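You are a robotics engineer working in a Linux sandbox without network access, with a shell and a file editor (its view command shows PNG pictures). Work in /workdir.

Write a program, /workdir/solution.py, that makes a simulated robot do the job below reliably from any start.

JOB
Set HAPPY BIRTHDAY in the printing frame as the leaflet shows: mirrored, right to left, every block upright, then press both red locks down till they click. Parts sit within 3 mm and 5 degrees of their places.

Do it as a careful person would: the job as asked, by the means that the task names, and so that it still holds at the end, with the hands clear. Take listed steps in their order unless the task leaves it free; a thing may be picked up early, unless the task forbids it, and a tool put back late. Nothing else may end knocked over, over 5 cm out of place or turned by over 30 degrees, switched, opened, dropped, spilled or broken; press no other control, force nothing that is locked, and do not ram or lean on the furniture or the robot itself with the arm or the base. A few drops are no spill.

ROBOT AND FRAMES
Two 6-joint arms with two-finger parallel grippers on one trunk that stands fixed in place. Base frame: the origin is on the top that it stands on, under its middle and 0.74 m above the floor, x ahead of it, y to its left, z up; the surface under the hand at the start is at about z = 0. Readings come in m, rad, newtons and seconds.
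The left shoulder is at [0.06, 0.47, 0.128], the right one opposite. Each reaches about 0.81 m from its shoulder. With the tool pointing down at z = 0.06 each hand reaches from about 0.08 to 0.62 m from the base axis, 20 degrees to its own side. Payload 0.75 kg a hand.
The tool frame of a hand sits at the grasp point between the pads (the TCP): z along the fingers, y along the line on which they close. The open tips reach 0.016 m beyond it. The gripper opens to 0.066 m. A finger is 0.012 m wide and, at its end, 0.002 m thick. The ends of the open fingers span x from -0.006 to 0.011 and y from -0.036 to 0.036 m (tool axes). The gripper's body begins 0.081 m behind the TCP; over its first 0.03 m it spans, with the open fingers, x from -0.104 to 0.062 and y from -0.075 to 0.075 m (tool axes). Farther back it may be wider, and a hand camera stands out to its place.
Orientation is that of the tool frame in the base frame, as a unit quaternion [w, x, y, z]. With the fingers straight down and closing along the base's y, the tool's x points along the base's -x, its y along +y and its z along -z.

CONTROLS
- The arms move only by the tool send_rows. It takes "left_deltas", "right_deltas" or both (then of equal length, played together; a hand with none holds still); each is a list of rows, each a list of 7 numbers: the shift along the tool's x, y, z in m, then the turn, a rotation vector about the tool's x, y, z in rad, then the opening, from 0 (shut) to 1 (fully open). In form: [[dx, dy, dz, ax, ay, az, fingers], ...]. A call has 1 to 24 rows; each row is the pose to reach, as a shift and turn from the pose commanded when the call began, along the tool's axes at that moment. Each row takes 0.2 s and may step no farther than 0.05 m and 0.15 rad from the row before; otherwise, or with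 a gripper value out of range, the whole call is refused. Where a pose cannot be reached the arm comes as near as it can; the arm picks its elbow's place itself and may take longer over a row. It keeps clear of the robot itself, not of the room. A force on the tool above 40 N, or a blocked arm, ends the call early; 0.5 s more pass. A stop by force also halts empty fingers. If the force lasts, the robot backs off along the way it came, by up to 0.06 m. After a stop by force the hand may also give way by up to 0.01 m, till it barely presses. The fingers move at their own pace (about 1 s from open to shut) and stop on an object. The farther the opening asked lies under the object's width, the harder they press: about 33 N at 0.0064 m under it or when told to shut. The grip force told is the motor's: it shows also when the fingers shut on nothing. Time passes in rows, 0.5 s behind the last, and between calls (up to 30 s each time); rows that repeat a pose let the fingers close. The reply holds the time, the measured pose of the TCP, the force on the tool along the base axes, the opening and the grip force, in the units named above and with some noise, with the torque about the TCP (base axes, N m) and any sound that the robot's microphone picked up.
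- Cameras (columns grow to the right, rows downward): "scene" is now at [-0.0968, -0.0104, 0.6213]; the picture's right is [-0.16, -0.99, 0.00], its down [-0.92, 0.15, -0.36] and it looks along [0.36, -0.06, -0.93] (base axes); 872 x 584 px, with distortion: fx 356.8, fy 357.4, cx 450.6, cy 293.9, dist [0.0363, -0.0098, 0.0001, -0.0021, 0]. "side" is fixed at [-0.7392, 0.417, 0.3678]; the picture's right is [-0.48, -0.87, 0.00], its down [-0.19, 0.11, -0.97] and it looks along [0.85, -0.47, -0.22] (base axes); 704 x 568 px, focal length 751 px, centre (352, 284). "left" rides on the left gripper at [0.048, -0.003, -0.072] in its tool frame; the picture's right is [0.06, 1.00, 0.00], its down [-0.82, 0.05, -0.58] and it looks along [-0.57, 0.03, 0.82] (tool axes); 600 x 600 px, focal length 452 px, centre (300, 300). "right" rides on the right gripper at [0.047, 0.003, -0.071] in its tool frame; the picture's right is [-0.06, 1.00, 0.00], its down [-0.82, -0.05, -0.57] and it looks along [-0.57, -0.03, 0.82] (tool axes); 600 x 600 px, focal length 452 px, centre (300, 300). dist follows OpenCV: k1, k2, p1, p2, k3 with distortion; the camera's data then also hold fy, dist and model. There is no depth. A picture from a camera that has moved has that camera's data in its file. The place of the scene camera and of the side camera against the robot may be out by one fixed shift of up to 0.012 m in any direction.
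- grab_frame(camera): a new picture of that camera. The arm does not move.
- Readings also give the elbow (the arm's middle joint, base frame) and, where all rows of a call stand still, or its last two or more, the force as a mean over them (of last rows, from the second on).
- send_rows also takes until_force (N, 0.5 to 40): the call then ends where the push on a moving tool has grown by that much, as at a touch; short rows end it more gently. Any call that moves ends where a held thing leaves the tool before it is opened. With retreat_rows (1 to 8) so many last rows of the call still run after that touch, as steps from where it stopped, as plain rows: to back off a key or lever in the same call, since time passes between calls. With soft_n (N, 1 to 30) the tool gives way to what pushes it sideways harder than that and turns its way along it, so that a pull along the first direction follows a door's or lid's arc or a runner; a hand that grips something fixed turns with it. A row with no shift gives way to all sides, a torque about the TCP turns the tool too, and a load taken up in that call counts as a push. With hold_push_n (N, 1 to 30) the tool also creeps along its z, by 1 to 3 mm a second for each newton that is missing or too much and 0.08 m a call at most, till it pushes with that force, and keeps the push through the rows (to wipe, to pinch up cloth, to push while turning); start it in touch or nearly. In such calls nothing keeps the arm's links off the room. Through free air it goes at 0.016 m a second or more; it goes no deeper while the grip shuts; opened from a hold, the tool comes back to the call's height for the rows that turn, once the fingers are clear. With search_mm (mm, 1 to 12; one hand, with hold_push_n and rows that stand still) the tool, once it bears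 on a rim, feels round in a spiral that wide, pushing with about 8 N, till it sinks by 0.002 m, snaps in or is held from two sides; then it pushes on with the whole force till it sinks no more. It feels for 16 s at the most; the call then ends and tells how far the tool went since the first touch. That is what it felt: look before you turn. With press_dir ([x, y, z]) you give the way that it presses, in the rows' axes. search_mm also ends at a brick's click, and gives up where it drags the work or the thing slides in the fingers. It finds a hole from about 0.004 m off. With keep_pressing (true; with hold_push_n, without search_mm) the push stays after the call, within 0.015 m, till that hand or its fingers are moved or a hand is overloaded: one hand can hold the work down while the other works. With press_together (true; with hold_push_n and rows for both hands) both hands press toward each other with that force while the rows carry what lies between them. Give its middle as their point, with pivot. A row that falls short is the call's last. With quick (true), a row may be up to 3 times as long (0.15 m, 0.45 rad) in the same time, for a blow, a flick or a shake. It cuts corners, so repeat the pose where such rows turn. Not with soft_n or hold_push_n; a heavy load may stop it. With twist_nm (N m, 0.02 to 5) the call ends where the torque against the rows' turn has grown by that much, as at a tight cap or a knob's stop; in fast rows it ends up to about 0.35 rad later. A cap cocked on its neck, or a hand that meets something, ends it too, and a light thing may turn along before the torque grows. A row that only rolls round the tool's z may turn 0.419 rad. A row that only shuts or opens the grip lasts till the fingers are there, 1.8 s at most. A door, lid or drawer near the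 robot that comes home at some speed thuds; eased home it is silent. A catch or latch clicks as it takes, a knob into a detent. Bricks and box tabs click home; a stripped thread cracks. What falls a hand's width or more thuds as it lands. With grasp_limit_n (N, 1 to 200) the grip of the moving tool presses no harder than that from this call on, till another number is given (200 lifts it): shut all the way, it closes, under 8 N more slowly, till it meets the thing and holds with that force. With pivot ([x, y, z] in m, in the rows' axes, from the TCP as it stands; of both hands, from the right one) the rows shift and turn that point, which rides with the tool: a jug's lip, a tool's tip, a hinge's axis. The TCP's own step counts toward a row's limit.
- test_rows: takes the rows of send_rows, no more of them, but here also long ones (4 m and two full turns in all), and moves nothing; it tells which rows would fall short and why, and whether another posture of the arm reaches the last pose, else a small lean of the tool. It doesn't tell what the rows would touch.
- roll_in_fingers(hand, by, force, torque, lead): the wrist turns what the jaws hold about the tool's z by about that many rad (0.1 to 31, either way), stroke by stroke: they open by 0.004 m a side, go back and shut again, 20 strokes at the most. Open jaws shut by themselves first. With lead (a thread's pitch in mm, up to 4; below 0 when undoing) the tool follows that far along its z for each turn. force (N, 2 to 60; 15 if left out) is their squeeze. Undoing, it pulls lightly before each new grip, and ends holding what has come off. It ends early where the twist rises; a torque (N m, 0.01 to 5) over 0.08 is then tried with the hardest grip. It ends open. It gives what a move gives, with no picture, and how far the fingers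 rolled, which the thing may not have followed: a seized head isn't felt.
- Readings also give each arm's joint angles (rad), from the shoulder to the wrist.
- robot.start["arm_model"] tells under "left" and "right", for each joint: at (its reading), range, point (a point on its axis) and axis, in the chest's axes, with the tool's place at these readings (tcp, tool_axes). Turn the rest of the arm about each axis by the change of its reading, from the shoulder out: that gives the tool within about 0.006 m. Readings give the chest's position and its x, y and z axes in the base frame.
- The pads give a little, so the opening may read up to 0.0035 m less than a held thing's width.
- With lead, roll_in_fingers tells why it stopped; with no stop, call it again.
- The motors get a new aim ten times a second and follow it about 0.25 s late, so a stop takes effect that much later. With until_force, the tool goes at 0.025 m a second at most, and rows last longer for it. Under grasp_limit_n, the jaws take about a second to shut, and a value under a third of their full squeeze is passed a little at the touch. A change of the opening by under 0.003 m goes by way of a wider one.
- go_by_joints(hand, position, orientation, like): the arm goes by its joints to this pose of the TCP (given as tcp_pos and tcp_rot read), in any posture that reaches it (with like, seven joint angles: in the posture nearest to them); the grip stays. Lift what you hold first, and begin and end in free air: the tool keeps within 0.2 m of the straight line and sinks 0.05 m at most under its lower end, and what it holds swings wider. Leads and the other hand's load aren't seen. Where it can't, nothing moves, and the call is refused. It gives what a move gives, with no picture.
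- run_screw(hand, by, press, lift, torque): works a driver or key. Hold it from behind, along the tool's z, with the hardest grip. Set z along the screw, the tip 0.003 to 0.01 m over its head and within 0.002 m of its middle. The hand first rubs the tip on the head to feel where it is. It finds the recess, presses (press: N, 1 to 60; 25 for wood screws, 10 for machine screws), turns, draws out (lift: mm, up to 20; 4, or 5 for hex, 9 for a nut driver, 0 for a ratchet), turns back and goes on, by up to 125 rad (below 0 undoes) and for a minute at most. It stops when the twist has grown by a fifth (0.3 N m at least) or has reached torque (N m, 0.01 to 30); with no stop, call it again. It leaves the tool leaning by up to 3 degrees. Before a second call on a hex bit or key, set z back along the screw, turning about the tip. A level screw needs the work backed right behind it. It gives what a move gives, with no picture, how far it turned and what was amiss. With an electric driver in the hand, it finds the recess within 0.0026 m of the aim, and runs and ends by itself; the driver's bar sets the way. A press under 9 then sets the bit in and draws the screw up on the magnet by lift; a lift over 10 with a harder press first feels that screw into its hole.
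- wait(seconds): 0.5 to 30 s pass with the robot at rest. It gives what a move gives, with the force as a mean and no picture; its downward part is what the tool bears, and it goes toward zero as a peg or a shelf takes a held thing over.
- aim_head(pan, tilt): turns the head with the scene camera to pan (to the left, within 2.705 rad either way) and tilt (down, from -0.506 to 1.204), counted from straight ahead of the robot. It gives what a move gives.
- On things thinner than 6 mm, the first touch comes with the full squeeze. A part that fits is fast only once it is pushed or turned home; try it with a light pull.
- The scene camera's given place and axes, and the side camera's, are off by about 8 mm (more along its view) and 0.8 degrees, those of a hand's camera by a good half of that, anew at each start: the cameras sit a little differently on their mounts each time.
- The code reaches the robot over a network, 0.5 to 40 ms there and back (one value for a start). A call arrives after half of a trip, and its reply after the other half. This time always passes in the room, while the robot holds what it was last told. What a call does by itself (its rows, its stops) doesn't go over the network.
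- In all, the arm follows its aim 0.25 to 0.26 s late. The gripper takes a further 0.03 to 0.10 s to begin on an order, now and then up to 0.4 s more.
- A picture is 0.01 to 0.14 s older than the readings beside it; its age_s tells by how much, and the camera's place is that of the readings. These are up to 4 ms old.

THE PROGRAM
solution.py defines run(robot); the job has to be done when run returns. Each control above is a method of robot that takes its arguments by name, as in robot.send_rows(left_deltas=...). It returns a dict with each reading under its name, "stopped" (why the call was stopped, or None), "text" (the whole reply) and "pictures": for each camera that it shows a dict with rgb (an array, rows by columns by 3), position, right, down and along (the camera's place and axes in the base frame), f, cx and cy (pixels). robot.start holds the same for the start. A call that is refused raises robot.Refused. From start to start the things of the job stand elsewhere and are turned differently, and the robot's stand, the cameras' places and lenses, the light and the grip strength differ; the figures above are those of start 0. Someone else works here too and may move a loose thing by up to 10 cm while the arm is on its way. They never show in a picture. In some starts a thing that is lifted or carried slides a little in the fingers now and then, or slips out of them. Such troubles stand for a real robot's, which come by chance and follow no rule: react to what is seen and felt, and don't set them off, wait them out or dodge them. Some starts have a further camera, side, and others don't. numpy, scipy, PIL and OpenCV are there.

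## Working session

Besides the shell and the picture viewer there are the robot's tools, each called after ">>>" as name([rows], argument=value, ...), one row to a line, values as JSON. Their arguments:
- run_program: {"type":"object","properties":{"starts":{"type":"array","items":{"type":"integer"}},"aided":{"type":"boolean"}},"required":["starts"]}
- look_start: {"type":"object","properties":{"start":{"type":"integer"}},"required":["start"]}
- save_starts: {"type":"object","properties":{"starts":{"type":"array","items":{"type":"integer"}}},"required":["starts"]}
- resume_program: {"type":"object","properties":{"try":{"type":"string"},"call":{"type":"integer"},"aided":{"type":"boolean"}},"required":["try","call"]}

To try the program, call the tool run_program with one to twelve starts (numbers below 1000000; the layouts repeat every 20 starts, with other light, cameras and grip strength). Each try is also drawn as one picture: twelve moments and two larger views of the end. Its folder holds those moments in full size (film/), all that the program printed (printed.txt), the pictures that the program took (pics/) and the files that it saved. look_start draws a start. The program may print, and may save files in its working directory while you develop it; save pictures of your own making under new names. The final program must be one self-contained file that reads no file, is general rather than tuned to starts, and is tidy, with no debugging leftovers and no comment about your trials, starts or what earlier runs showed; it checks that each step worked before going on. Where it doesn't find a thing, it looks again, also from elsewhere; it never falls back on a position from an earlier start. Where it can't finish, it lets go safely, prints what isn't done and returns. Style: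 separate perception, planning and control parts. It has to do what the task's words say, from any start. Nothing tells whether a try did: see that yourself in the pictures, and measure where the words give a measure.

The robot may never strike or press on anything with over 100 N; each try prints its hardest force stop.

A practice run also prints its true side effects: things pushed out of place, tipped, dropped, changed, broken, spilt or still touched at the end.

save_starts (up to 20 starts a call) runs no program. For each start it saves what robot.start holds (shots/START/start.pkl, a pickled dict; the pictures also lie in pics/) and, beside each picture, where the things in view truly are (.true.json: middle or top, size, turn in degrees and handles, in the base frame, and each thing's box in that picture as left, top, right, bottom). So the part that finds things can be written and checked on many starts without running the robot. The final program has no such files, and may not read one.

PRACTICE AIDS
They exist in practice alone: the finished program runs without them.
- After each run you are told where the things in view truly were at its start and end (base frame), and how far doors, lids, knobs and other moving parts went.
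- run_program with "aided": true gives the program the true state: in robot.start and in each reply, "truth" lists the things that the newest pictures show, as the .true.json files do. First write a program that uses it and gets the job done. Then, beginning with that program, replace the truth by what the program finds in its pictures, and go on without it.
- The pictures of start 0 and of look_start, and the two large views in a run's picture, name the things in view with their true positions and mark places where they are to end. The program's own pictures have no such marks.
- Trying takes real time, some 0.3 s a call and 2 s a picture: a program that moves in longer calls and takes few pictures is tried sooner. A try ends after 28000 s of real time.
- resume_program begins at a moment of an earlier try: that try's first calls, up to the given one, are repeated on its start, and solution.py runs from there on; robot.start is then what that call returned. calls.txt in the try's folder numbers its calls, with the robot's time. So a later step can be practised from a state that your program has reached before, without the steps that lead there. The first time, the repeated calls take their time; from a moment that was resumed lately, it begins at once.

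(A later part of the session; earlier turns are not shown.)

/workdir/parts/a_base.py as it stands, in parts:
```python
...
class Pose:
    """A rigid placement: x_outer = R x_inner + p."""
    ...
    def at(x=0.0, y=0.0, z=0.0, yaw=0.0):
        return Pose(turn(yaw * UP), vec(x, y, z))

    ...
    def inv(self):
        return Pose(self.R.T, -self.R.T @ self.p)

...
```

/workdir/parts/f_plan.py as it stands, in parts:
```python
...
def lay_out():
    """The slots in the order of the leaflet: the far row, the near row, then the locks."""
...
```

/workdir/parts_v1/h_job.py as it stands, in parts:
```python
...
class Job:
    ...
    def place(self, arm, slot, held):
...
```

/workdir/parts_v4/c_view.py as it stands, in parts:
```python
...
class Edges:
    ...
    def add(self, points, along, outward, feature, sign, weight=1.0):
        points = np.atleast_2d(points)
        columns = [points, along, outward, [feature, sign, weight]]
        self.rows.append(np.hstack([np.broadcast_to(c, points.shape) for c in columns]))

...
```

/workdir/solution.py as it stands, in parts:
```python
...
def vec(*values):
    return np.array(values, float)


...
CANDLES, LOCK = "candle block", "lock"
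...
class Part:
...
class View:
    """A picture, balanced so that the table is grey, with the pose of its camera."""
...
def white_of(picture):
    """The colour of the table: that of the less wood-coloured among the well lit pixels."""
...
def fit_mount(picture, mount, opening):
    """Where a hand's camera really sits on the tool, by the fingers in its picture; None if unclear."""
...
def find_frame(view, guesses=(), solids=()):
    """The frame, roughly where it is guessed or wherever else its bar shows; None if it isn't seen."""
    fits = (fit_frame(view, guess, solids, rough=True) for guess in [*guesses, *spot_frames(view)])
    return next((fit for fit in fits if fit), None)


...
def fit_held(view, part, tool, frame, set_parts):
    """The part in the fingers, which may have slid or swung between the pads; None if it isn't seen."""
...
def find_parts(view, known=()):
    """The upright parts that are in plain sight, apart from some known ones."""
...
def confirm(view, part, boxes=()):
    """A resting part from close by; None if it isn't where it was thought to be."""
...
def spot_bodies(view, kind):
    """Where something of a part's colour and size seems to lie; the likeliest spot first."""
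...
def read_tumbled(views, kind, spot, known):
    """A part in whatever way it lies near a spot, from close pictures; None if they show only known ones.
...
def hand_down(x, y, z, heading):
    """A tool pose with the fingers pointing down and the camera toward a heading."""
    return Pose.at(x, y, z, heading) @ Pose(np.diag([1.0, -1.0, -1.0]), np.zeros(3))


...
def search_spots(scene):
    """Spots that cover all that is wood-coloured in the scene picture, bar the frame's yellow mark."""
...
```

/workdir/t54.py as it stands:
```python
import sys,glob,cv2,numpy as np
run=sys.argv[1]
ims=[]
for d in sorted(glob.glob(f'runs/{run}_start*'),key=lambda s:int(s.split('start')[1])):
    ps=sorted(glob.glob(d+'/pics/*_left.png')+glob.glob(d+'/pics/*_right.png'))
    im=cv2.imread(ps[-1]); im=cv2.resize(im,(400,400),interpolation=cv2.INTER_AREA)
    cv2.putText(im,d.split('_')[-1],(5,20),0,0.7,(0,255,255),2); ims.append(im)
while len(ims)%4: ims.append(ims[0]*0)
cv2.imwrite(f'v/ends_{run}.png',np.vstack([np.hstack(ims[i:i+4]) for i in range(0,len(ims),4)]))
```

>>> run_program(starts=[44,45,46,47,48,49,50,51,62,65,66,103], aided=false)

```text
start 44: the program ran to its end; ended at 565 s after 482 calls; force stops 0; side effects: none; picture: runs/024_start44/film.png
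truly, at the start (base frame, m): printing frame middle [0.171, -0.009, 0.009], turned -81.0 degrees; candle ornament block middle [0.12, -0.235, 0.02], turned -90.0 degrees; letter h block middle [0.18, -0.175, 0.02], turned -88.0 degrees; letter a block middle [0.181, 0.235, 0.02], turned -90.0 degrees; letter p block middle [0.06, -0.175, 0.02], turned -94.0 degrees; letter p block middle [0.06, -0.295, 0.02], turned -87.0 degrees; letter y block middle [0.24, -0.235, 0.02], turned -88.0 degrees; candle ornament block middle [0.119, 0.292, 0.02], turned -88.0 degrees; letter b block middle [0.059, 0.29, 0.02], turned -84.0 degrees; letter i block middle [0.121, 0.232, 0.02], turned -87.0 degrees; letter r block middle [0.12, -0.175, 0.02], turned -84.0 degrees; letter t block middle [0.123, 0.172, 0.02], turned -91.0 degrees; letter h block middle [0.18, -0.235, 0.02], turned -89.0 degrees; letter d block middle [0.179, 0.295, 0.02], turned -88.0 degrees; letter a block middle [0.06, -0.235, 0.02], turned -92.0 degrees; letter y block middle [0.061, 0.23, 0.02], turned -87.0 degrees
truly, at the end (base frame, m): printing frame middle [0.171, -0.009, 0.009], turned -81.0 degrees; candle ornament block middle [0.207, -0.079, 0.02], turned -81.0 degrees; letter h block middle [0.147, -0.019, 0.02], turned -81.0 degrees; letter a block middle [0.14, 0.024, 0.02], turned -81.0 degrees; letter p block middle [0.194, 0.006, 0.02], turned -81.0 degrees; letter p block middle [0.197, -0.012, 0.02], turned -81.0 degrees; letter y block middle [0.191, 0.027, 0.02], turned -81.0 degrees; candle ornament block middle [0.186, 0.051, 0.02], turned -81.0 degrees; letter b block middle [0.158, -0.091, 0.02], turned -81.0 degrees; letter i block middle [0.156, -0.075, 0.02], turned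 -81.0 degrees; letter r block middle [0.153, -0.058, 0.02], turned -81.0 degrees; letter t block middle [0.15, -0.039, 0.02], turned -81.0 degrees; letter h block middle [0.203, -0.055, 0.02], turned -81.0 degrees; letter d block middle [0.144, 0.002, 0.02], turned -81.0 degrees; letter a block middle [0.2, -0.033, 0.02], turned -81.0 degrees; letter y block middle [0.137, 0.047, 0.02], turned -81.0 degrees
H in the far row: the H has slid too far in the fingers
Both rows are set and locked.
Clicks heard: 2

start 45: the program ran to its end; ended at 495 s after 418 calls; force stops 0; side effects: none; picture: runs/024_start45/film.png
truly, at the start (base frame, m): printing frame middle [0.147, 0.011, 0.009], turned -89.0 degrees; candle ornament block middle [0.123, -0.24, 0.02], turned -90.0 degrees; letter h block middle [0.183, -0.18, 0.02], turned -88.0 degrees; letter a block middle [0.18, 0.235, 0.02], turned -93.0 degrees; letter p block middle [0.063, -0.18, 0.02], turned -94.0 degrees; letter p block middle [0.063, -0.3, 0.02], turned -86.0 degrees; letter y block middle [0.243, -0.24, 0.02], turned -88.0 degrees; candle ornament block middle [0.12, 0.295, 0.02], turned -90.0 degrees; letter b block middle [0.06, 0.295, 0.02], turned -86.0 degrees; letter i block middle [0.12, 0.235, 0.02], turned -89.0 degrees; letter r block middle [0.123, -0.18, 0.02], turned -84.0 degrees; letter t block middle [0.12, 0.175, 0.02], turned -94.0 degrees; letter h block middle [0.183, -0.24, 0.02], turned -89.0 degrees; letter d block middle [0.18, 0.295, 0.02], turned -90.0 degrees; letter a block middle [0.063, -0.24, 0.02], turned -92.0 degrees; letter y block middle [0.06, 0.235, 0.02], turned -89.0 degrees
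truly, at the end (base frame, m): printing frame middle [0.147, 0.011, 0.009], turned -89.0 degrees; candle ornament block middle [0.173, -0.063, 0.02], turned -89.0 degrees; letter h block middle [0.122, 0.005, 0.02], turned -89.0 degrees; letter a block middle [0.121, 0.048, 0.02], turned -89.0 degrees; letter p block middle [0.171, 0.024, 0.02], turned -89.0 degrees; letter p block middle [0.172, 0.005, 0.02], turned -89.0 degrees; letter y block middle [0.171, 0.044, 0.02], turned -89.0 degrees; candle ornament block middle [0.171, 0.069, 0.02], turned -89.0 degrees; letter b block middle [0.124, -0.068, 0.02], turned -89.0 degrees; letter i block middle [0.123, -0.052, 0.02], turned -89.0 degrees; letter r block middle [0.123, -0.035, 0.02], turned -89.0 degrees; letter t block middle [0.122, -0.015, 0.02], turned -89.0 degrees; letter h block middle [0.173, -0.038, 0.02], turned -89.0 degrees; letter d block middle [0.121, 0.026, 0.02], turned -89.0 degrees; letter a block middle [0.172, -0.016, 0.02], turned -89.0 degrees; letter y block middle [0.121, 0.071, 0.02], turned -89.0 degrees
Both rows are set and locked.
Clicks heard: 2

start 46: the program ran to its end; ended at 537 s after 435 calls; force stops 0; side effects: none; picture: runs/024_start46/film.png
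truly, at the start (base frame, m): printing frame middle [0.145, 0.014, 0.009], turned -92.0 degrees; candle ornament block middle [0.12, -0.235, 0.02], turned -90.0 degrees; letter h block middle [0.18, -0.175, 0.02], turned -88.0 degrees; letter a block middle [0.179, 0.238, 0.02], turned -94.0 degrees; letter p block middle [0.06, -0.175, 0.02], turned -94.0 degrees; letter p block middle [0.06, -0.295, 0.02], turned -87.0 degrees; letter y block middle [0.24, -0.235, 0.02], turned -88.0 degrees; candle ornament block middle [0.121, 0.299, 0.02], turned -91.0 degrees; letter b block middle [0.061, 0.3, 0.02], turned -87.0 degrees; letter i block middle [0.119, 0.239, 0.02], turned -91.0 degrees; letter r block middle [0.12, -0.175, 0.02], turned -84.0 degrees; letter t block middle [0.118, 0.179, 0.02], turned -95.0 degrees; letter h block middle [0.18, -0.235, 0.02], turned -89.0 degrees; letter d block middle [0.181, 0.298, 0.02], turned -91.0 degrees; letter a block middle [0.06, -0.235, 0.02], turned -92.0 degrees; letter y block middle [0.059, 0.24, 0.02], turned -90.0 degrees
truly, at the end (base frame, m): printing frame middle [0.145, 0.014, 0.009], turned -92.0 degrees; candle ornament block middle [0.167, -0.061, 0.02], turned -92.0 degrees; letter h block middle [0.12, 0.009, 0.02], turned -92.0 degrees; letter a block middle [0.121, 0.053, 0.02], turned -92.0 degrees; letter p block middle [0.17, 0.025, 0.02], turned -92.0 degrees; letter p block middle [0.17, 0.006, 0.02], turned -92.0 degrees; letter y block middle [0.171, 0.046, 0.02], turned -92.0 degrees; candle ornament block middle [0.172, 0.071, 0.02], turned -92.0 degrees; letter b block middle [0.117, -0.064, 0.02], turned -92.0 degrees; letter i block middle [0.118, -0.047, 0.02], turned -92.0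 degrees; letter r block middle [0.118, -0.031, 0.02], turned -92.0 degrees; letter t block middle [0.119, -0.011, 0.02], turned -92.0 degrees; letter h block middle [0.168, -0.037, 0.02], turned -92.0 degrees; letter d block middle [0.12, 0.031, 0.02], turned -92.0 degrees; letter a block middle [0.169, -0.015, 0.02], turned -92.0 degrees; letter y block middle [0.121, 0.075, 0.02], turned -92.0 degrees
candle block in the far row: the candle block no longer lies as it did
Both rows are set and locked.
Clicks heard: 2

start 47: the program ran to its end; ended at 494 s after 408 calls; force stops 0; side effects: none; picture: runs/024_start47/film.png
truly, at the start (base frame, m): printing frame middle [0.178, -0.006, 0.009], turned -89.0 degrees; candle ornament block middle [0.119, -0.243, 0.02], turned -88.0 degrees; letter h block middle [0.177, -0.181, 0.02], turned -86.0 degrees; letter a block middle [0.18, 0.249, 0.02], turned -94.0 degrees; letter p block middle [0.057, -0.186, 0.02], turned -92.0 degrees; letter p block middle [0.062, -0.306, 0.02], turned -84.0 degrees; letter y block middle [0.239, -0.238, 0.02], turned -86.0 degrees; candle ornament block middle [0.121, 0.31, 0.02], turned -91.0 degrees; letter b block middle [0.061, 0.311, 0.02], turned -87.0 degrees; letter i block middle [0.12, 0.25, 0.02], turned -90.0 degrees; letter r block middle [0.117, -0.183, 0.02], turned -82.0 degrees; letter t block middle [0.119, 0.19, 0.02], turned -94.0 degrees; letter h block middle [0.179, -0.241, 0.02], turned -87.0 degrees; letter d block middle [0.181, 0.309, 0.02], turned -91.0 degrees; letter a block middle [0.059, -0.246, 0.02], turned -89.0 degrees; letter y block middle [0.06, 0.251, 0.02], turned -90.0 degrees
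truly, at the end (base frame, m): printing frame middle [0.178, -0.006, 0.009], turned -89.0 degrees; candle ornament block middle [0.205, -0.08, 0.02], turned -89.0 degrees; letter h block middle [0.154, -0.012, 0.02], turned -89.0 degrees; letter a block middle [0.153, 0.031, 0.02], turned -89.0 degrees; letter p block middle [0.203, 0.006, 0.02], turned -89.0 degrees; letter p block middle [0.204, -0.013, 0.02], turned -89.0 degrees; letter y block middle [0.203, 0.027, 0.02], turned -89.0 degrees; candle ornament block middle [0.202, 0.052, 0.02], turned -89.0 degrees; letter b block middle [0.155, -0.085, 0.02], turned -89.0 degrees; letter i block middle [0.155, -0.069, 0.02], turned -89.0 degrees; letter r block middle [0.154, -0.053, 0.02], turned -89.0 degrees; letter t block middle [0.154, -0.033, 0.02], turned -89.0 degrees; letter h block middle [0.204, -0.056, 0.02], turned -89.0 degrees; letter d block middle [0.153, 0.009, 0.02], turned -89.0 degrees; letter a block middle [0.204, -0.034, 0.02], turned -89.0 degrees; letter y block middle [0.152, 0.054, 0.02], turned -89.0 degrees
Both rows are set and locked.
Clicks heard: 2

start 48: the program ran to its end; ended at 538 s after 456 calls; force stops 0; side effects: none; picture: runs/024_start48/film.png
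truly, at the start (base frame, m): printing frame middle [0.151, -0.004, 0.009], turned -86.0 degrees; candle ornament block middle [0.122, -0.242, 0.02], turned -89.0 degrees; letter h block middle [0.181, -0.181, 0.02], turned -87.0 degrees; letter a block middle [0.172, 0.226, 0.02], turned -95.0 degrees; letter p block middle [0.061, -0.183, 0.02], turned -93.0 degrees; letter p block middle [0.063, -0.303, 0.02], turned -86.0 degrees; letter y block middle [0.242, -0.24, 0.02], turned -87.0 degrees; candle ornament block middle [0.115, 0.288, 0.02], turned -92.0 degrees; letter b block middle [0.055, 0.29, 0.02], turned -89.0 degrees; letter i block middle [0.112, 0.228, 0.02], turned -92.0 degrees; letter r block middle [0.121, -0.182, 0.02], turned -83.0 degrees; letter t block middle [0.11, 0.168, 0.02], turned -96.0 degrees; letter h block middle [0.182, -0.241, 0.02], turned -88.0 degrees; letter d block middle [0.175, 0.286, 0.02], turned -93.0 degrees; letter a block middle [0.062, -0.243, 0.02], turned -91.0 degrees; letter y block middle [0.052, 0.231, 0.02], turned -91.0 degrees
truly, at the end (base frame, m): printing frame middle [0.208, -0.019, 0.009], turned -85.0 degrees; candle ornament block middle [0.239, -0.092, 0.02], turned -85.0 degrees; letter h block middle [0.184, -0.027, 0.02], turned -85.0 degrees; letter a block middle [0.18, 0.016, 0.02], turned -85.0 degrees; letter p block middle [0.232, -0.005, 0.02], turned -85.0 degrees; letter p block middle [0.234, -0.024, 0.02], turned -85.0 degrees; letter y block middle [0.23, 0.015, 0.02], turned -85.0 degrees; candle ornament block middle [0.228, 0.04, 0.02], turned -85.0 degrees; letter b block middle [0.191, -0.1, 0.02], turned -85.0 degrees; letter i block middle [0.189, -0.084, 0.02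], turned -85.0 degrees; letter r block middle [0.188, -0.067, 0.02], turned -85.0 degrees; letter t block middle [0.186, -0.047, 0.02], turned -85.0 degrees; letter h block middle [0.238, -0.067, 0.02], turned -85.0 degrees; letter d block middle [0.182, -0.006, 0.02], turned -85.0 degrees; letter a block middle [0.236, -0.045, 0.02], turned -85.0 degrees; letter y block middle [0.179, 0.039, 0.02], turned -85.0 degrees
Both rows are set and locked.
Clicks heard: 2

start 49: the program ran to its end; ended at 530 s after 436 calls; force stops 0; side effects: none; picture: runs/024_start49/film.png
truly, at the start (base frame, m): printing frame middle [0.156, 0.017, 0.009], turned -88.0 degrees; candle ornament block middle [0.1, -0.242, 0.02], turned -74.0 degrees; letter h block middle [0.142, -0.168, 0.02], turned -73.0 degrees; letter a block middle [0.18, 0.235, 0.02], turned -93.0 degrees; letter p block middle [0.026, -0.2, 0.02], turned -79.0 degrees; letter p block middle [0.058, -0.316, 0.02], turned -71.0 degrees; letter y block middle [0.216, -0.21, 0.02], turned -73.0 degrees; candle ornament block middle [0.12, 0.295, 0.02], turned -90.0 degrees; letter b block middle [0.06, 0.295, 0.02], turned -86.0 degrees; letter i block middle [0.12, 0.235, 0.02], turned -89.0 degrees; letter r block middle [0.084, -0.184, 0.02], turned -69.0 degrees; letter t block middle [0.12, 0.175, 0.02], turned -94.0 degrees; letter h block middle [0.158, -0.226, 0.02], turned -74.0 degrees; letter d block middle [0.18, 0.295, 0.02], turned -90.0 degrees; letter a block middle [0.042, -0.258, 0.02], turned -76.0 degrees; letter y block middle [0.06, 0.235, 0.02], turned -89.0 degrees
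truly, at the end (base frame, m): printing frame middle [0.156, 0.017, 0.009], turned -88.0 degrees; candle ornament block middle [0.183, -0.057, 0.02], turned -88.0 degrees; letter h block middle [0.131, 0.01, 0.02], turned -88.0 degrees; letter a block middle [0.13, 0.054, 0.02], turned -88.0 degrees; letter p block middle [0.181, 0.029, 0.02], turned -88.0 degrees; letter p block middle [0.181, 0.01, 0.02], turned -88.0 degrees; letter y block middle [0.18, 0.05, 0.02], turned -88.0 degrees; candle ornament block middle [0.18, 0.075, 0.02], turned -88.0 degrees; letter b block middle [0.134, -0.063, 0.02], turned -88.0 degrees; letter i block middle [0.134, -0.047, 0.02], turned -88.0 degrees; letter r block middle [0.133, -0.03, 0.02], turned -88.0 degrees; letter t block middle [0.132, -0.01, 0.02], turned -88.0 degrees; letter h block middle [0.183, -0.033, 0.02], turned -88.0 degrees; letter d block middle [0.131, 0.031, 0.02], turned -88.0 degrees; letter a block middle [0.182, -0.011, 0.02], turned -88.0 degrees; letter y block middle [0.13, 0.076, 0.02], turned -88.0 degrees
Both rows are set and locked.
Clicks heard: 2

start 50: the program ran to its end; ended at 529 s after 434 calls; force stops 0; side effects: none; picture: runs/024_start50/film.png
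truly, at the start (base frame, m): printing frame middle [0.175, 0.001, 0.009], turned -81.0 degrees; candle ornament block middle [0.123, -0.231, 0.02], turned -91.0 degrees; letter h block middle [0.184, -0.172, 0.02], turned -89.0 degrees; letter a block middle [0.179, 0.228, 0.02], turned -91.0 degrees; letter p block middle [0.064, -0.17, 0.02], turned -95.0 degrees; letter p block middle [0.062, -0.29, 0.02], turned -88.0 degrees; letter y block middle [0.243, -0.234, 0.02], turned -89.0 degrees; candle ornament block middle [0.118, 0.286, 0.02], turned -89.0 degrees; letter b block middle [0.058, 0.285, 0.02], turned -85.0 degrees; letter i block middle [0.119, 0.226, 0.02], turned -88.0 degrees; letter r block middle [0.124, -0.171, 0.02], turned -85.0 degrees; letter t block middle [0.12, 0.166, 0.02], turned -92.0 degrees; letter h block middle [0.183, -0.232, 0.02], turned -90.0 degrees; letter d block middle [0.178, 0.288, 0.02], turned -89.0 degrees; letter a block middle [0.063, -0.23, 0.02], turned -93.0 degrees; letter y block middle [0.059, 0.225, 0.02], turned -88.0 degrees
truly, at the end (base frame, m): printing frame middle [0.175, 0.001, 0.009], turned -81.0 degrees; candle ornament block middle [0.212, -0.069, 0.02], turned -81.0 degrees; letter h block middle [0.151, -0.009, 0.02], turned -81.0 degrees; letter a block middle [0.145, 0.034, 0.02], turned -81.0 degrees; letter p block middle [0.198, 0.017, 0.02], turned -81.0 degrees; letter p block middle [0.201, -0.002, 0.02], turned -81.0 degrees; letter y block middle [0.194, 0.037, 0.02], turned -81.0 degrees; candle ornament block middle [0.191, 0.062, 0.02], turned -81.0 degrees; letter b block middle [0.163, -0.081, 0.02], turned -81.0 degrees; letter i block middle [0.161, -0.065, 0.02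], turned -81.0 degrees; letter r block middle [0.158, -0.048, 0.02], turned -81.0 degrees; letter t block middle [0.154, -0.029, 0.02], turned -81.0 degrees; letter h block middle [0.208, -0.045, 0.02], turned -81.0 degrees; letter d block middle [0.148, 0.012, 0.02], turned -81.0 degrees; letter a block middle [0.204, -0.023, 0.02], turned -81.0 degrees; letter y block middle [0.14, 0.056, 0.02], turned -81.0 degrees
R in the near row: the R no longer lies as it did
Both rows are set and locked.
Clicks heard: 2

start 51: the program ran to its end; ended at 497 s after 411 calls; force stops 0; side effects: none; picture: runs/024_start51/film.png
truly, at the start (base frame, m): printing frame middle [0.151, 0.0, 0.009], turned -104.0 degrees; candle ornament block middle [0.12, -0.235, 0.02], turned -90.0 degrees; letter h block middle [0.18, -0.175, 0.02], turned -88.0 degrees; letter a block middle [0.176, 0.239, 0.02], turned -96.0 degrees; letter p block middle [0.06, -0.175, 0.02], turned -94.0 degrees; letter p block middle [0.06, -0.295, 0.02], turned -87.0 degrees; letter y block middle [0.24, -0.235, 0.02], turned -88.0 degrees; candle ornament block middle [0.12, 0.302, 0.02], turned -93.0 degrees; letter b block middle [0.06, 0.305, 0.02], turned -89.0 degrees; letter i block middle [0.116, 0.242, 0.02], turned -92.0 degrees; letter r block middle [0.12, -0.175, 0.02], turned -84.0 degrees; letter t block middle [0.113, 0.182, 0.02], turned -97.0 degrees; letter h block middle [0.18, -0.235, 0.02], turned -89.0 degrees; letter d block middle [0.18, 0.299, 0.02], turned -93.0 degrees; letter a block middle [0.06, -0.235, 0.02], turned -92.0 degrees; letter y block middle [0.057, 0.245, 0.02], turned -92.0 degrees
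truly, at the end (base frame, m): printing frame middle [0.151, 0.0, 0.009], turned -104.0 degrees; candle ornament block middle [0.158, -0.079, 0.02], turned -104.0 degrees; letter h block middle [0.126, 0.0, 0.02], turned -104.0 degrees; letter a block middle [0.136, 0.042, 0.02], turned -104.0 degrees; letter p block middle [0.179, 0.005, 0.02], turned -104.0 degrees; letter p block middle [0.174, -0.013, 0.02], turned -104.0 degrees; letter y block middle [0.183, 0.025, 0.02], turned -104.0 degrees; candle ornament block middle [0.189, 0.049, 0.02], turned -104.0 degrees; letter b block middle [0.108, -0.071, 0.02], turned -104.0 degrees; letter i block middle [0.112, -0.055, 0.02], turned -104.0 degrees; letter r block middle [0.116, -0.039, 0.02], turned -104.0 degrees; letter t block middle [0.121, -0.02, 0.02], turned -104.0 degrees; letter h block middle [0.164, -0.055, 0.02], turned -104.0 degrees; letter d block middle [0.131, 0.021, 0.02], turned -104.0 degrees; letter a block middle [0.169, -0.034, 0.02], turned -104.0 degrees; letter y block middle [0.142, 0.064, 0.02], turned -103.0 degrees
Both rows are set and locked.
Clicks heard: 2

start 62: the program ran to its end; ended at 552 s after 447 calls; force stops 0; side effects: none; picture: runs/024_start62/film.png
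truly, at the start (base frame, m): printing frame middle [0.168, 0.015, 0.009], turned -91.0 degrees; candle ornament block middle [0.114, -0.251, 0.02], turned -85.0 degrees; letter h block middle [0.168, -0.186, 0.02], turned -83.0 degrees; letter a block middle [0.178, 0.245, 0.02], turned -92.0 degrees; letter p block middle [0.048, -0.196, 0.02], turned -89.0 degrees; letter p block middle [0.059, -0.316, 0.02], turned -81.0 degrees; letter y block middle [0.233, -0.24, 0.02], turned -83.0 degrees; candle ornament block middle [0.118, 0.305, 0.02], turned -89.0 degrees; letter b block middle [0.058, 0.304, 0.02], turned -86.0 degrees; letter i block middle [0.118, 0.245, 0.02], turned -89.0 degrees; letter r block middle [0.108, -0.191, 0.02], turned -79.0 degrees; letter t block middle [0.119, 0.185, 0.02], turned -93.0 degrees; letter h block middle [0.173, -0.245, 0.02], turned -84.0 degrees; letter d block middle [0.178, 0.305, 0.02], turned -90.0 degrees; letter a block middle [0.054, -0.256, 0.02], turned -87.0 degrees; letter y block middle [0.058, 0.244, 0.02], turned -88.0 degrees
truly, at the end (base frame, m): printing frame middle [0.168, 0.015, 0.009], turned -91.0 degrees; candle ornament block middle [0.192, -0.06, 0.02], turned -91.0 degrees; letter h block middle [0.143, 0.01, 0.02], turned -91.0 degrees; letter a block middle [0.143, 0.053, 0.02], turned -91.0 degrees; letter p block middle [0.193, 0.027, 0.02], turned -91.0 degrees; letter p block middle [0.192, 0.008, 0.02], turned -91.0 degrees; letter y block middle [0.193, 0.047, 0.02], turned -91.0 degrees; candle ornament block middle [0.193, 0.072, 0.02], turned -91.0 degrees; letter b block middle [0.142, -0.063, 0.02], turned -91.0 degrees; letter i block middle [0.142, -0.047, 0.02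], turned -91.0 degrees; letter r block middle [0.142, -0.031, 0.02], turned -91.0 degrees; letter t block middle [0.143, -0.011, 0.02], turned -91.0 degrees; letter h block middle [0.192, -0.035, 0.02], turned -91.0 degrees; letter d block middle [0.143, 0.031, 0.02], turned -90.0 degrees; letter a block middle [0.192, -0.013, 0.02], turned -91.0 degrees; letter y block middle [0.143, 0.076, 0.02], turned -90.0 degrees
lock in the far row: the lock no longer lies as it did
Both rows are set and locked.
Clicks heard: 2

start 65: the program ran to its end; ended at 487 s after 408 calls; force stops 0; side effects: none; picture: runs/024_start65/film.png
truly, at the start (base frame, m): printing frame middle [0.147, 0.011, 0.009], turned -89.0 degrees; candle ornament block middle [0.123, -0.24, 0.02], turned -90.0 degrees; letter h block middle [0.183, -0.18, 0.02], turned -88.0 degrees; letter a block middle [0.18, 0.235, 0.02], turned -93.0 degrees; letter p block middle [0.063, -0.18, 0.02], turned -94.0 degrees; letter p block middle [0.063, -0.3, 0.02], turned -86.0 degrees; letter y block middle [0.243, -0.24, 0.02], turned -88.0 degrees; candle ornament block middle [0.12, 0.295, 0.02], turned -90.0 degrees; letter b block middle [0.06, 0.295, 0.02], turned -86.0 degrees; letter i block middle [0.12, 0.235, 0.02], turned -89.0 degrees; letter r block middle [0.123, -0.18, 0.02], turned -84.0 degrees; letter t block middle [0.12, 0.175, 0.02], turned -94.0 degrees; letter h block middle [0.183, -0.24, 0.02], turned -89.0 degrees; letter d block middle [0.18, 0.295, 0.02], turned -90.0 degrees; letter a block middle [0.063, -0.24, 0.02], turned -92.0 degrees; letter y block middle [0.06, 0.235, 0.02], turned -89.0 degrees
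truly, at the end (base frame, m): printing frame middle [0.147, 0.011, 0.009], turned -89.0 degrees; candle ornament block middle [0.173, -0.063, 0.02], turned -89.0 degrees; letter h block middle [0.122, 0.005, 0.02], turned -89.0 degrees; letter a block middle [0.121, 0.048, 0.02], turned -89.0 degrees; letter p block middle [0.171, 0.024, 0.02], turned -89.0 degrees; letter p block middle [0.172, 0.005, 0.02], turned -89.0 degrees; letter y block middle [0.171, 0.044, 0.02], turned -89.0 degrees; candle ornament block middle [0.171, 0.069, 0.02], turned -89.0 degrees; letter b block middle [0.124, -0.068, 0.02], turned -89.0 degrees; letter i block middle [0.123, -0.052, 0.02], turned -89.0 degrees; letter r block middle [0.123, -0.035, 0.02], turned -89.0 degrees; letter t block middle [0.123, -0.015, 0.02], turned -89.0 degrees; letter h block middle [0.173, -0.038, 0.02], turned -89.0 degrees; letter d block middle [0.122, 0.026, 0.02], turned -89.0 degrees; letter a block middle [0.172, -0.016, 0.02], turned -89.0 degrees; letter y block middle [0.121, 0.071, 0.02], turned -89.0 degrees
Both rows are set and locked.
Clicks heard: 2

start 66: the program ran to its end; ended at 518 s after 433 calls; force stops 0; side effects: none; picture: runs/024_start66/film.png
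truly, at the start (base frame, m): printing frame middle [0.145, 0.014, 0.009], turned -92.0 degrees; candle ornament block middle [0.12, -0.235, 0.02], turned -90.0 degrees; letter h block middle [0.18, -0.175, 0.02], turned -88.0 degrees; letter a block middle [0.179, 0.238, 0.02], turned -94.0 degrees; letter p block middle [0.06, -0.175, 0.02], turned -94.0 degrees; letter p block middle [0.06, -0.295, 0.02], turned -87.0 degrees; letter y block middle [0.24, -0.235, 0.02], turned -88.0 degrees; candle ornament block middle [0.121, 0.299, 0.02], turned -91.0 degrees; letter b block middle [0.061, 0.3, 0.02], turned -87.0 degrees; letter i block middle [0.119, 0.239, 0.02], turned -91.0 degrees; letter r block middle [0.12, -0.175, 0.02], turned -84.0 degrees; letter t block middle [0.118, 0.179, 0.02], turned -95.0 degrees; letter h block middle [0.18, -0.235, 0.02], turned -89.0 degrees; letter d block middle [0.181, 0.298, 0.02], turned -91.0 degrees; letter a block middle [0.06, -0.235, 0.02], turned -92.0 degrees; letter y block middle [0.059, 0.24, 0.02], turned -90.0 degrees
truly, at the end (base frame, m): printing frame middle [0.145, 0.014, 0.009], turned -92.0 degrees; candle ornament block middle [0.167, -0.061, 0.02], turned -92.0 degrees; letter h block middle [0.119, 0.009, 0.02], turned -92.0 degrees; letter a block middle [0.121, 0.053, 0.02], turned -92.0 degrees; letter p block middle [0.17, 0.025, 0.02], turned -92.0 degrees; letter p block middle [0.17, 0.006, 0.02], turned -92.0 degrees; letter y block middle [0.171, 0.046, 0.02], turned -92.0 degrees; candle ornament block middle [0.172, 0.071, 0.02], turned -92.0 degrees; letter b block middle [0.118, -0.064, 0.02], turned -92.0 degrees; letter i block middle [0.118, -0.047, 0.02], turned -92.0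 degrees; letter r block middle [0.118, -0.031, 0.02], turned -92.0 degrees; letter t block middle [0.119, -0.011, 0.02], turned -92.0 degrees; letter h block middle [0.168, -0.037, 0.02], turned -92.0 degrees; letter d block middle [0.121, 0.031, 0.02], turned -92.0 degrees; letter a block middle [0.169, -0.015, 0.02], turned -92.0 degrees; letter y block middle [0.122, 0.075, 0.02], turned -92.0 degrees
Both rows are set and locked.
Clicks heard: 2

start 103: the program ran to its end; ended at 488 s after 401 calls; force stops 0; side effects: none; picture: runs/024_start103/film.png
truly, at the start (base frame, m): printing frame middle [0.156, 0.001, 0.009], turned -97.0 degrees; candle ornament block middle [0.12, -0.235, 0.02], turned -90.0 degrees; letter h block middle [0.18, -0.175, 0.02], turned -88.0 degrees; letter a block middle [0.18, 0.235, 0.02], turned -93.0 degrees; letter p block middle [0.06, -0.175, 0.02], turned -94.0 degrees; letter p block middle [0.06, -0.295, 0.02], turned -87.0 degrees; letter y block middle [0.24, -0.235, 0.02], turned -88.0 degrees; candle ornament block middle [0.12, 0.295, 0.02], turned -90.0 degrees; letter b block middle [0.06, 0.295, 0.02], turned -86.0 degrees; letter i block middle [0.12, 0.235, 0.02], turned -89.0 degrees; letter r block middle [0.12, -0.175, 0.02], turned -84.0 degrees; letter t block middle [0.12, 0.175, 0.02], turned -94.0 degrees; letter h block middle [0.18, -0.235, 0.02], turned -89.0 degrees; letter d block middle [0.18, 0.295, 0.02], turned -90.0 degrees; letter a block middle [0.06, -0.235, 0.02], turned -92.0 degrees; letter y block middle [0.06, 0.235, 0.02], turned -89.0 degrees
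truly, at the end (base frame, m): printing frame middle [0.156, 0.001, 0.009], turned -97.0 degrees; candle ornament block middle [0.171, -0.076, 0.02], turned -97.0 degrees; letter h block middle [0.13, -0.001, 0.02], turned -97.0 degrees; letter a block middle [0.136, 0.042, 0.02], turned -97.0 degrees; letter p block middle [0.182, 0.01, 0.02], turned -97.0 degrees; letter p block middle [0.18, -0.009, 0.02], turned -97.0 degrees; letter y block middle [0.184, 0.03, 0.02], turned -97.0 degrees; candle ornament block middle [0.188, 0.055, 0.02], turned -97.0 degrees; letter b block middle [0.122, -0.074, 0.02], turned -97.0 degrees; letter i block middle [0.124, -0.058, 0.02], turned -97.0 degrees; letter r block middle [0.125, -0.041, 0.02], turned -97.0 degrees; letter t block middle [0.128, -0.022, 0.02], turned -97.0 degrees; letter h block middle [0.175, -0.052, 0.02], turned -97.0 degrees; letter d block middle [0.133, 0.02, 0.02], turned -97.0 degrees; letter a block middle [0.177, -0.03, 0.02], turned -97.0 degrees; letter y block middle [0.138, 0.064, 0.02], turned -97.0 degrees
Both rows are set and locked.
Clicks heard: 2
```

```bash
cd /workdir && cat > t60.py <<'E'
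import numpy as np, solution as S
order="C H A P P Y C B I R T H D A Y".split()
runs={
44:"171 -9 -81 207 -79 147 -19 140 24 194 6 197 -12 191 27 186 51 158 -91 156 -75 153 -58 150 -39 203 -55 144 2 200 -33 137 47",
45:"147 11 -89 173 -63 122 5 121 48 171 24 172 5 171 44 171 69 124 -68 123 -52 123 -35 122 -15 173 -38 121 26 172 -16 121 71",
46:"145 14 -92 167 -61 120 9 121 53 170 25 170 6 171 46 172 71 117 -64 118 -47 118 -31 119 -11 168 -37 120 31 169 -15 121 75",
47:"178 -6 -89 205 -80 154 -12 153 31 203 6 204 -13 203 27 202 52 155 -85 155 -69 154 -53 154 -33 204 -56 153 9 204 -34 152 54",
48:"208 -19 -85 239 -92 184 -27 180 16 232 -5 234 -24 230 15 228 40 191 -100 189 -84 188 -67 186 -47 238 -67 182 -6 236 -45 179 39",
49:"156 17 -88 183 -57 131 10 130 54 181 29 181 10 180 50 180 75 134 -63 134 -47 133 -30 132 -10 183 -33 131 31 182 -11 130 76",
50:"175 1 -81 212 -69 151 -9 145 34 198 17 201 -2 194 37 191 62 163 -81 161 -65 158 -48 154 -29 208 -45 148 12 204 -23 140 56",
51:"151 0 -104 158 -79 126 0 136 42 179 5 174 -13 183 25 189 49 108 -71 112 -55 116 -39 121 -20 164 -55 131 21 169 -34 142 64",
62:"168 15 -91 192 -60 143 10 143 53 193 27 192 8 193 47 193 72 142 -63 142 -47 142 -31 143 -11 192 -35 143 31 192 -13 143 76",
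65:"147 11 -89 173 -63 122 5 121 48 171 24 172 5 171 44 171 69 124 -68 123 -52 123 -35 123 -15 173 -38 122 26 172 -16 121 71",
66:"145 14 -92 167 -61 119 9 121 53 170 25 170 6 171 46 172 71 118 -64 118 -47 118 -31 119 -11 168 -37 121 31 169 -15 122 75",
103:"156 1 -97 171 -76 130 -1 136 42 182 10 180 -9 184 30 188 55 122 -74 124 -58 125 -41 128 -22 175 -52 133 20 177 -30 138 64"}
slots=S.lay_out()
for s,t in runs.items():
    v=np.array(t.split(),float); F=S.Pose.at(v[0],v[1],0,(v[2]+90)*S.DEG); used=set(); e=[]
    for k,p in zip(order,v[3:].reshape(-1,2)):
        q=F.inv([*p,0]); k=S.CANDLES if k=='C' else k
        d,i=min((np.linalg.norm((q-sl.place.p)[:2]),i) for i,sl in enumerate(slots) if sl.kind==k); used.add(i); e.append(d)
    print(s,len(used),'worst %.1f mm'%max(e),end='; ')
E
python3 t60.py; echo; python3 t54.py 024; ls runs/024_start44/pics | grep png | sed 's/.png//; s/_left/L/; s/_right/R/' | sed -n 14,45p | tr '\n' ' '; echo;  ls runs/024_start62/pics | grep png | sed 's/.png//; s/_left/L/; s/_right/R/' | tail -36 | tr '\n' ' '
```

```text
44 15 worst 1.4 mm; 45 15 worst 1.4 mm; 46 15 worst 1.2 mm; 47 15 worst 1.2 mm; 48 15 worst 1.2 mm; 49 15 worst 1.1 mm; 50 15 worst 1.3 mm; 51 15 worst 1.0 mm; 62 15 worst 1.2 mm; 65 15 worst 1.4 mm; 66 15 worst 1.1 mm; 103 15 worst 1.6 mm; 
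037R 039R 041R 044R 046R 048R 052R 055R 064R 066R 073R 077R 080R 086R 105R 107R 111R 114R 120R 124R 131R 134R 138R 144R 146R 152R 156R 159R 165R 167R 172R 176R 
359L 361L 366L 369L 372L 377L 380L 386L 388L 390L 392L 397R 400R 404R 406R 408R 412R 414R 417R 419R 421R 424R 427R 432R 436R 446R 452L 455L 461L 463L 470L 472L 478L 484L 486L 488L 
```

View /workdir/v/ends_024.png

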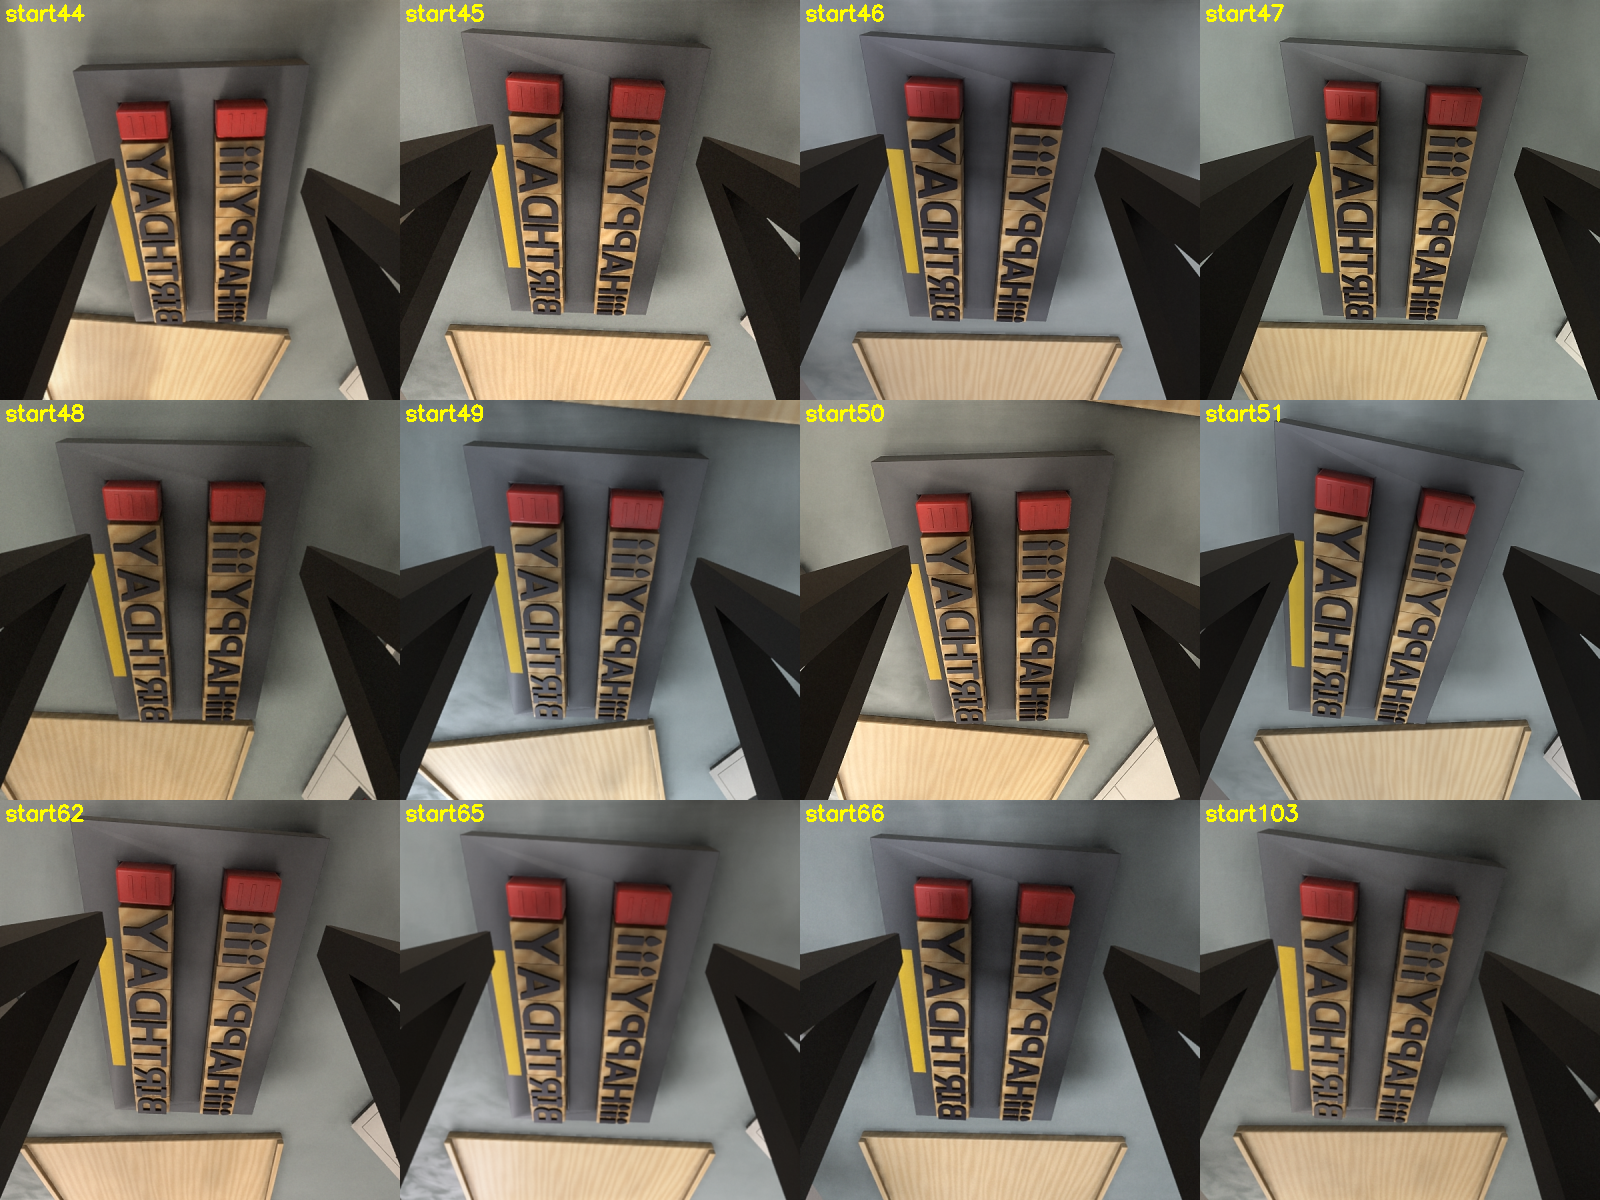

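```bash
cd /workdir && for s in 46 50; do ls runs/024_start$s/pics | grep png | sed 's/.png//; s/_left/L/; s/_right/R/' | sed -n 45,100p | tr '\n' ' '; echo; done; python3 - <<'E'
import cv2,numpy as np
rows=[]
for s,names in ((44,'080_right 086_right 107_right 120_right'),(62,'397_right 400_right 406_right 424_right')):
    row=[]
    for n in names.split():
        im=cv2.resize(cv2.imread(f'runs/024_start{s}/pics/{n}.png')[:450,75:525],(330,330),interpolation=cv2.INTER_AREA)
        cv2.putText(im,f"{s} {n}",(5,20),0,0.5,(0,255,255),1); row.append(im)
    rows.append(np.hstack(row))
cv2.imwrite('v/a.png',np.vstack(rows))
E
```

```text
164R 168R 171R 177R 179R 184R 190L 193L 196L 199L 201L 206L 208L 210L 212L 216L 219L 224L 226L 232L 235L 238L 244L 246L 253L 256L 260L 265L 267L 275L 280R 283R 289R 291R 296R 301L 305L 310L 312L 318L 324R 327R 332R 334R 341R 346L 349L 354L 357L 362L 365L 368L 373L 376L 382L 385L 
163R 167R 172R 175R 180R 186L 189L 195L 197L 202L 206L 209L 214L 217L 224L 227L 231L 236L 238L 247L 253R 255R 257R 259R 264R 266R 268R 270R 272R 276R 279R 284R 286R 292R 297L 300L 305L 309L 315L 320R 324R 329R 331R 337R 343L 346L 351L 353L 358L 362L 365L 370L 372L 377L 380L 384L 
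```

View /workdir/v/a.png

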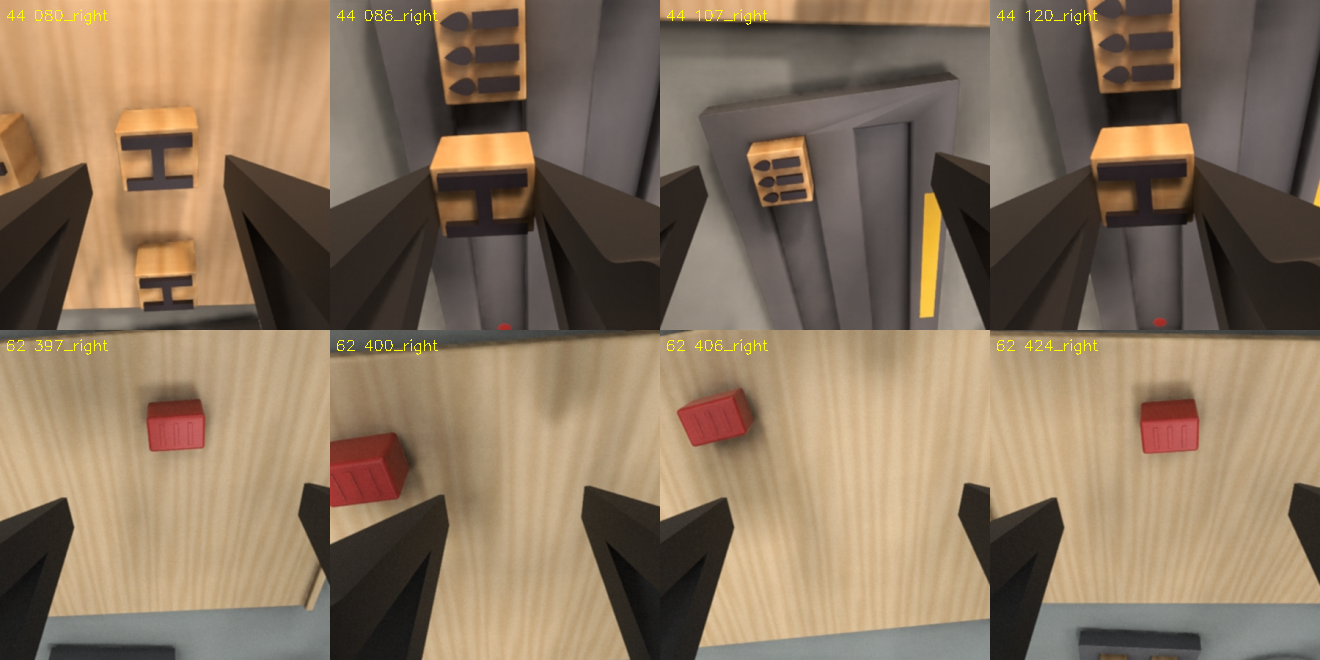

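```bash
cd /workdir && python3 - <<'E'
import cv2,numpy as np
row=[]
for s,n in ((46,'190_left'),(46,'193_left'),(50,'253_right'),(50,'255_right'),(50,'257_right')):
    im=cv2.resize(cv2.imread(f'runs/024_start{s}/pics/{n}.png'),(280,280),interpolation=cv2.INTER_AREA)
    cv2.putText(im,f"{s} {n}",(5,20),0,0.5,(0,255,255),1); row.append(im)
cv2.imwrite('v/a.png',np.hstack(row))
E
cat > t61.py <<'E'
import json,traceback,warnings,glob
from solution import *
warnings.simplefilter('ignore')
def load(f):
    j=json.load(open(f+'.json')); j['rgb']=cv2.imread(f+'.png')[...,::-1].copy(); return j
base=load('runs/024_start62/pics/397_right'); rng=np.random.default_rng(0); bad=0
frame=Pose.at(168,15,0,0)
for name,rgb in (('real',base['rgb']),('grey',base['rgb']*0+120),('black',base['rgb']*0),('noise',rng.integers(0,255,base['rgb'].shape).astype(np.uint8)),('red',base['rgb']*0+np.uint8([200,30,30])),('wood',base['rgb']*0+np.uint8([200,160,110]))):
    p={**base,'rgb':rgb}; v=View(p); hid=copy.copy(v); hid.hidden=v.hidden+1
    tests=dict(white=lambda:white_of(p),mount=lambda:fit_mount(p,Pose.at(47,3,-71),66.),ff=lambda:find_frame(v,[frame,Pose.at(900,900)]),fp=lambda:find_parts(v),fph=lambda:find_parts(hid),spots=lambda:search_spots(v))
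    for k in ('H',LOCK):
        for nm,pos in (('in',(118,-300,8)),('out',(900,900,8)),('behind',(118,-400,400))):
            part=Part(k,Pose.at(*pos))
            tests['c'+k+nm]=lambda part=part:(confirm(v,part),confirm(hid,replace(part,tumbled=True)))
            tests['h'+k+nm]=lambda part=part,pos=pos:fit_held(v,part,hand_down(*pos,0),frame,[part])
        tests['sb'+k]=lambda k=k:(spot_bodies(v,k),spot_bodies(hid,k))
        tests['rt'+k]=lambda k=k:(read_tumbled([v,hid],k,vec(118,-300,20),[]),read_tumbled([v],k,vec(300,300,20),[]))
    for n,t in tests.items():
        try:t()
        except Exception as e: bad+=1; print(name,n,repr(e)[:90],traceback.extract_tb(e.__traceback__)[-1][1:3])
print('bad',bad)
E
timeout 550 python3 t61.py
```

```text
black white IndexError('index -1 is out of bounds for axis 0 with size 0') (4866, '_quantile')
bad 1
```

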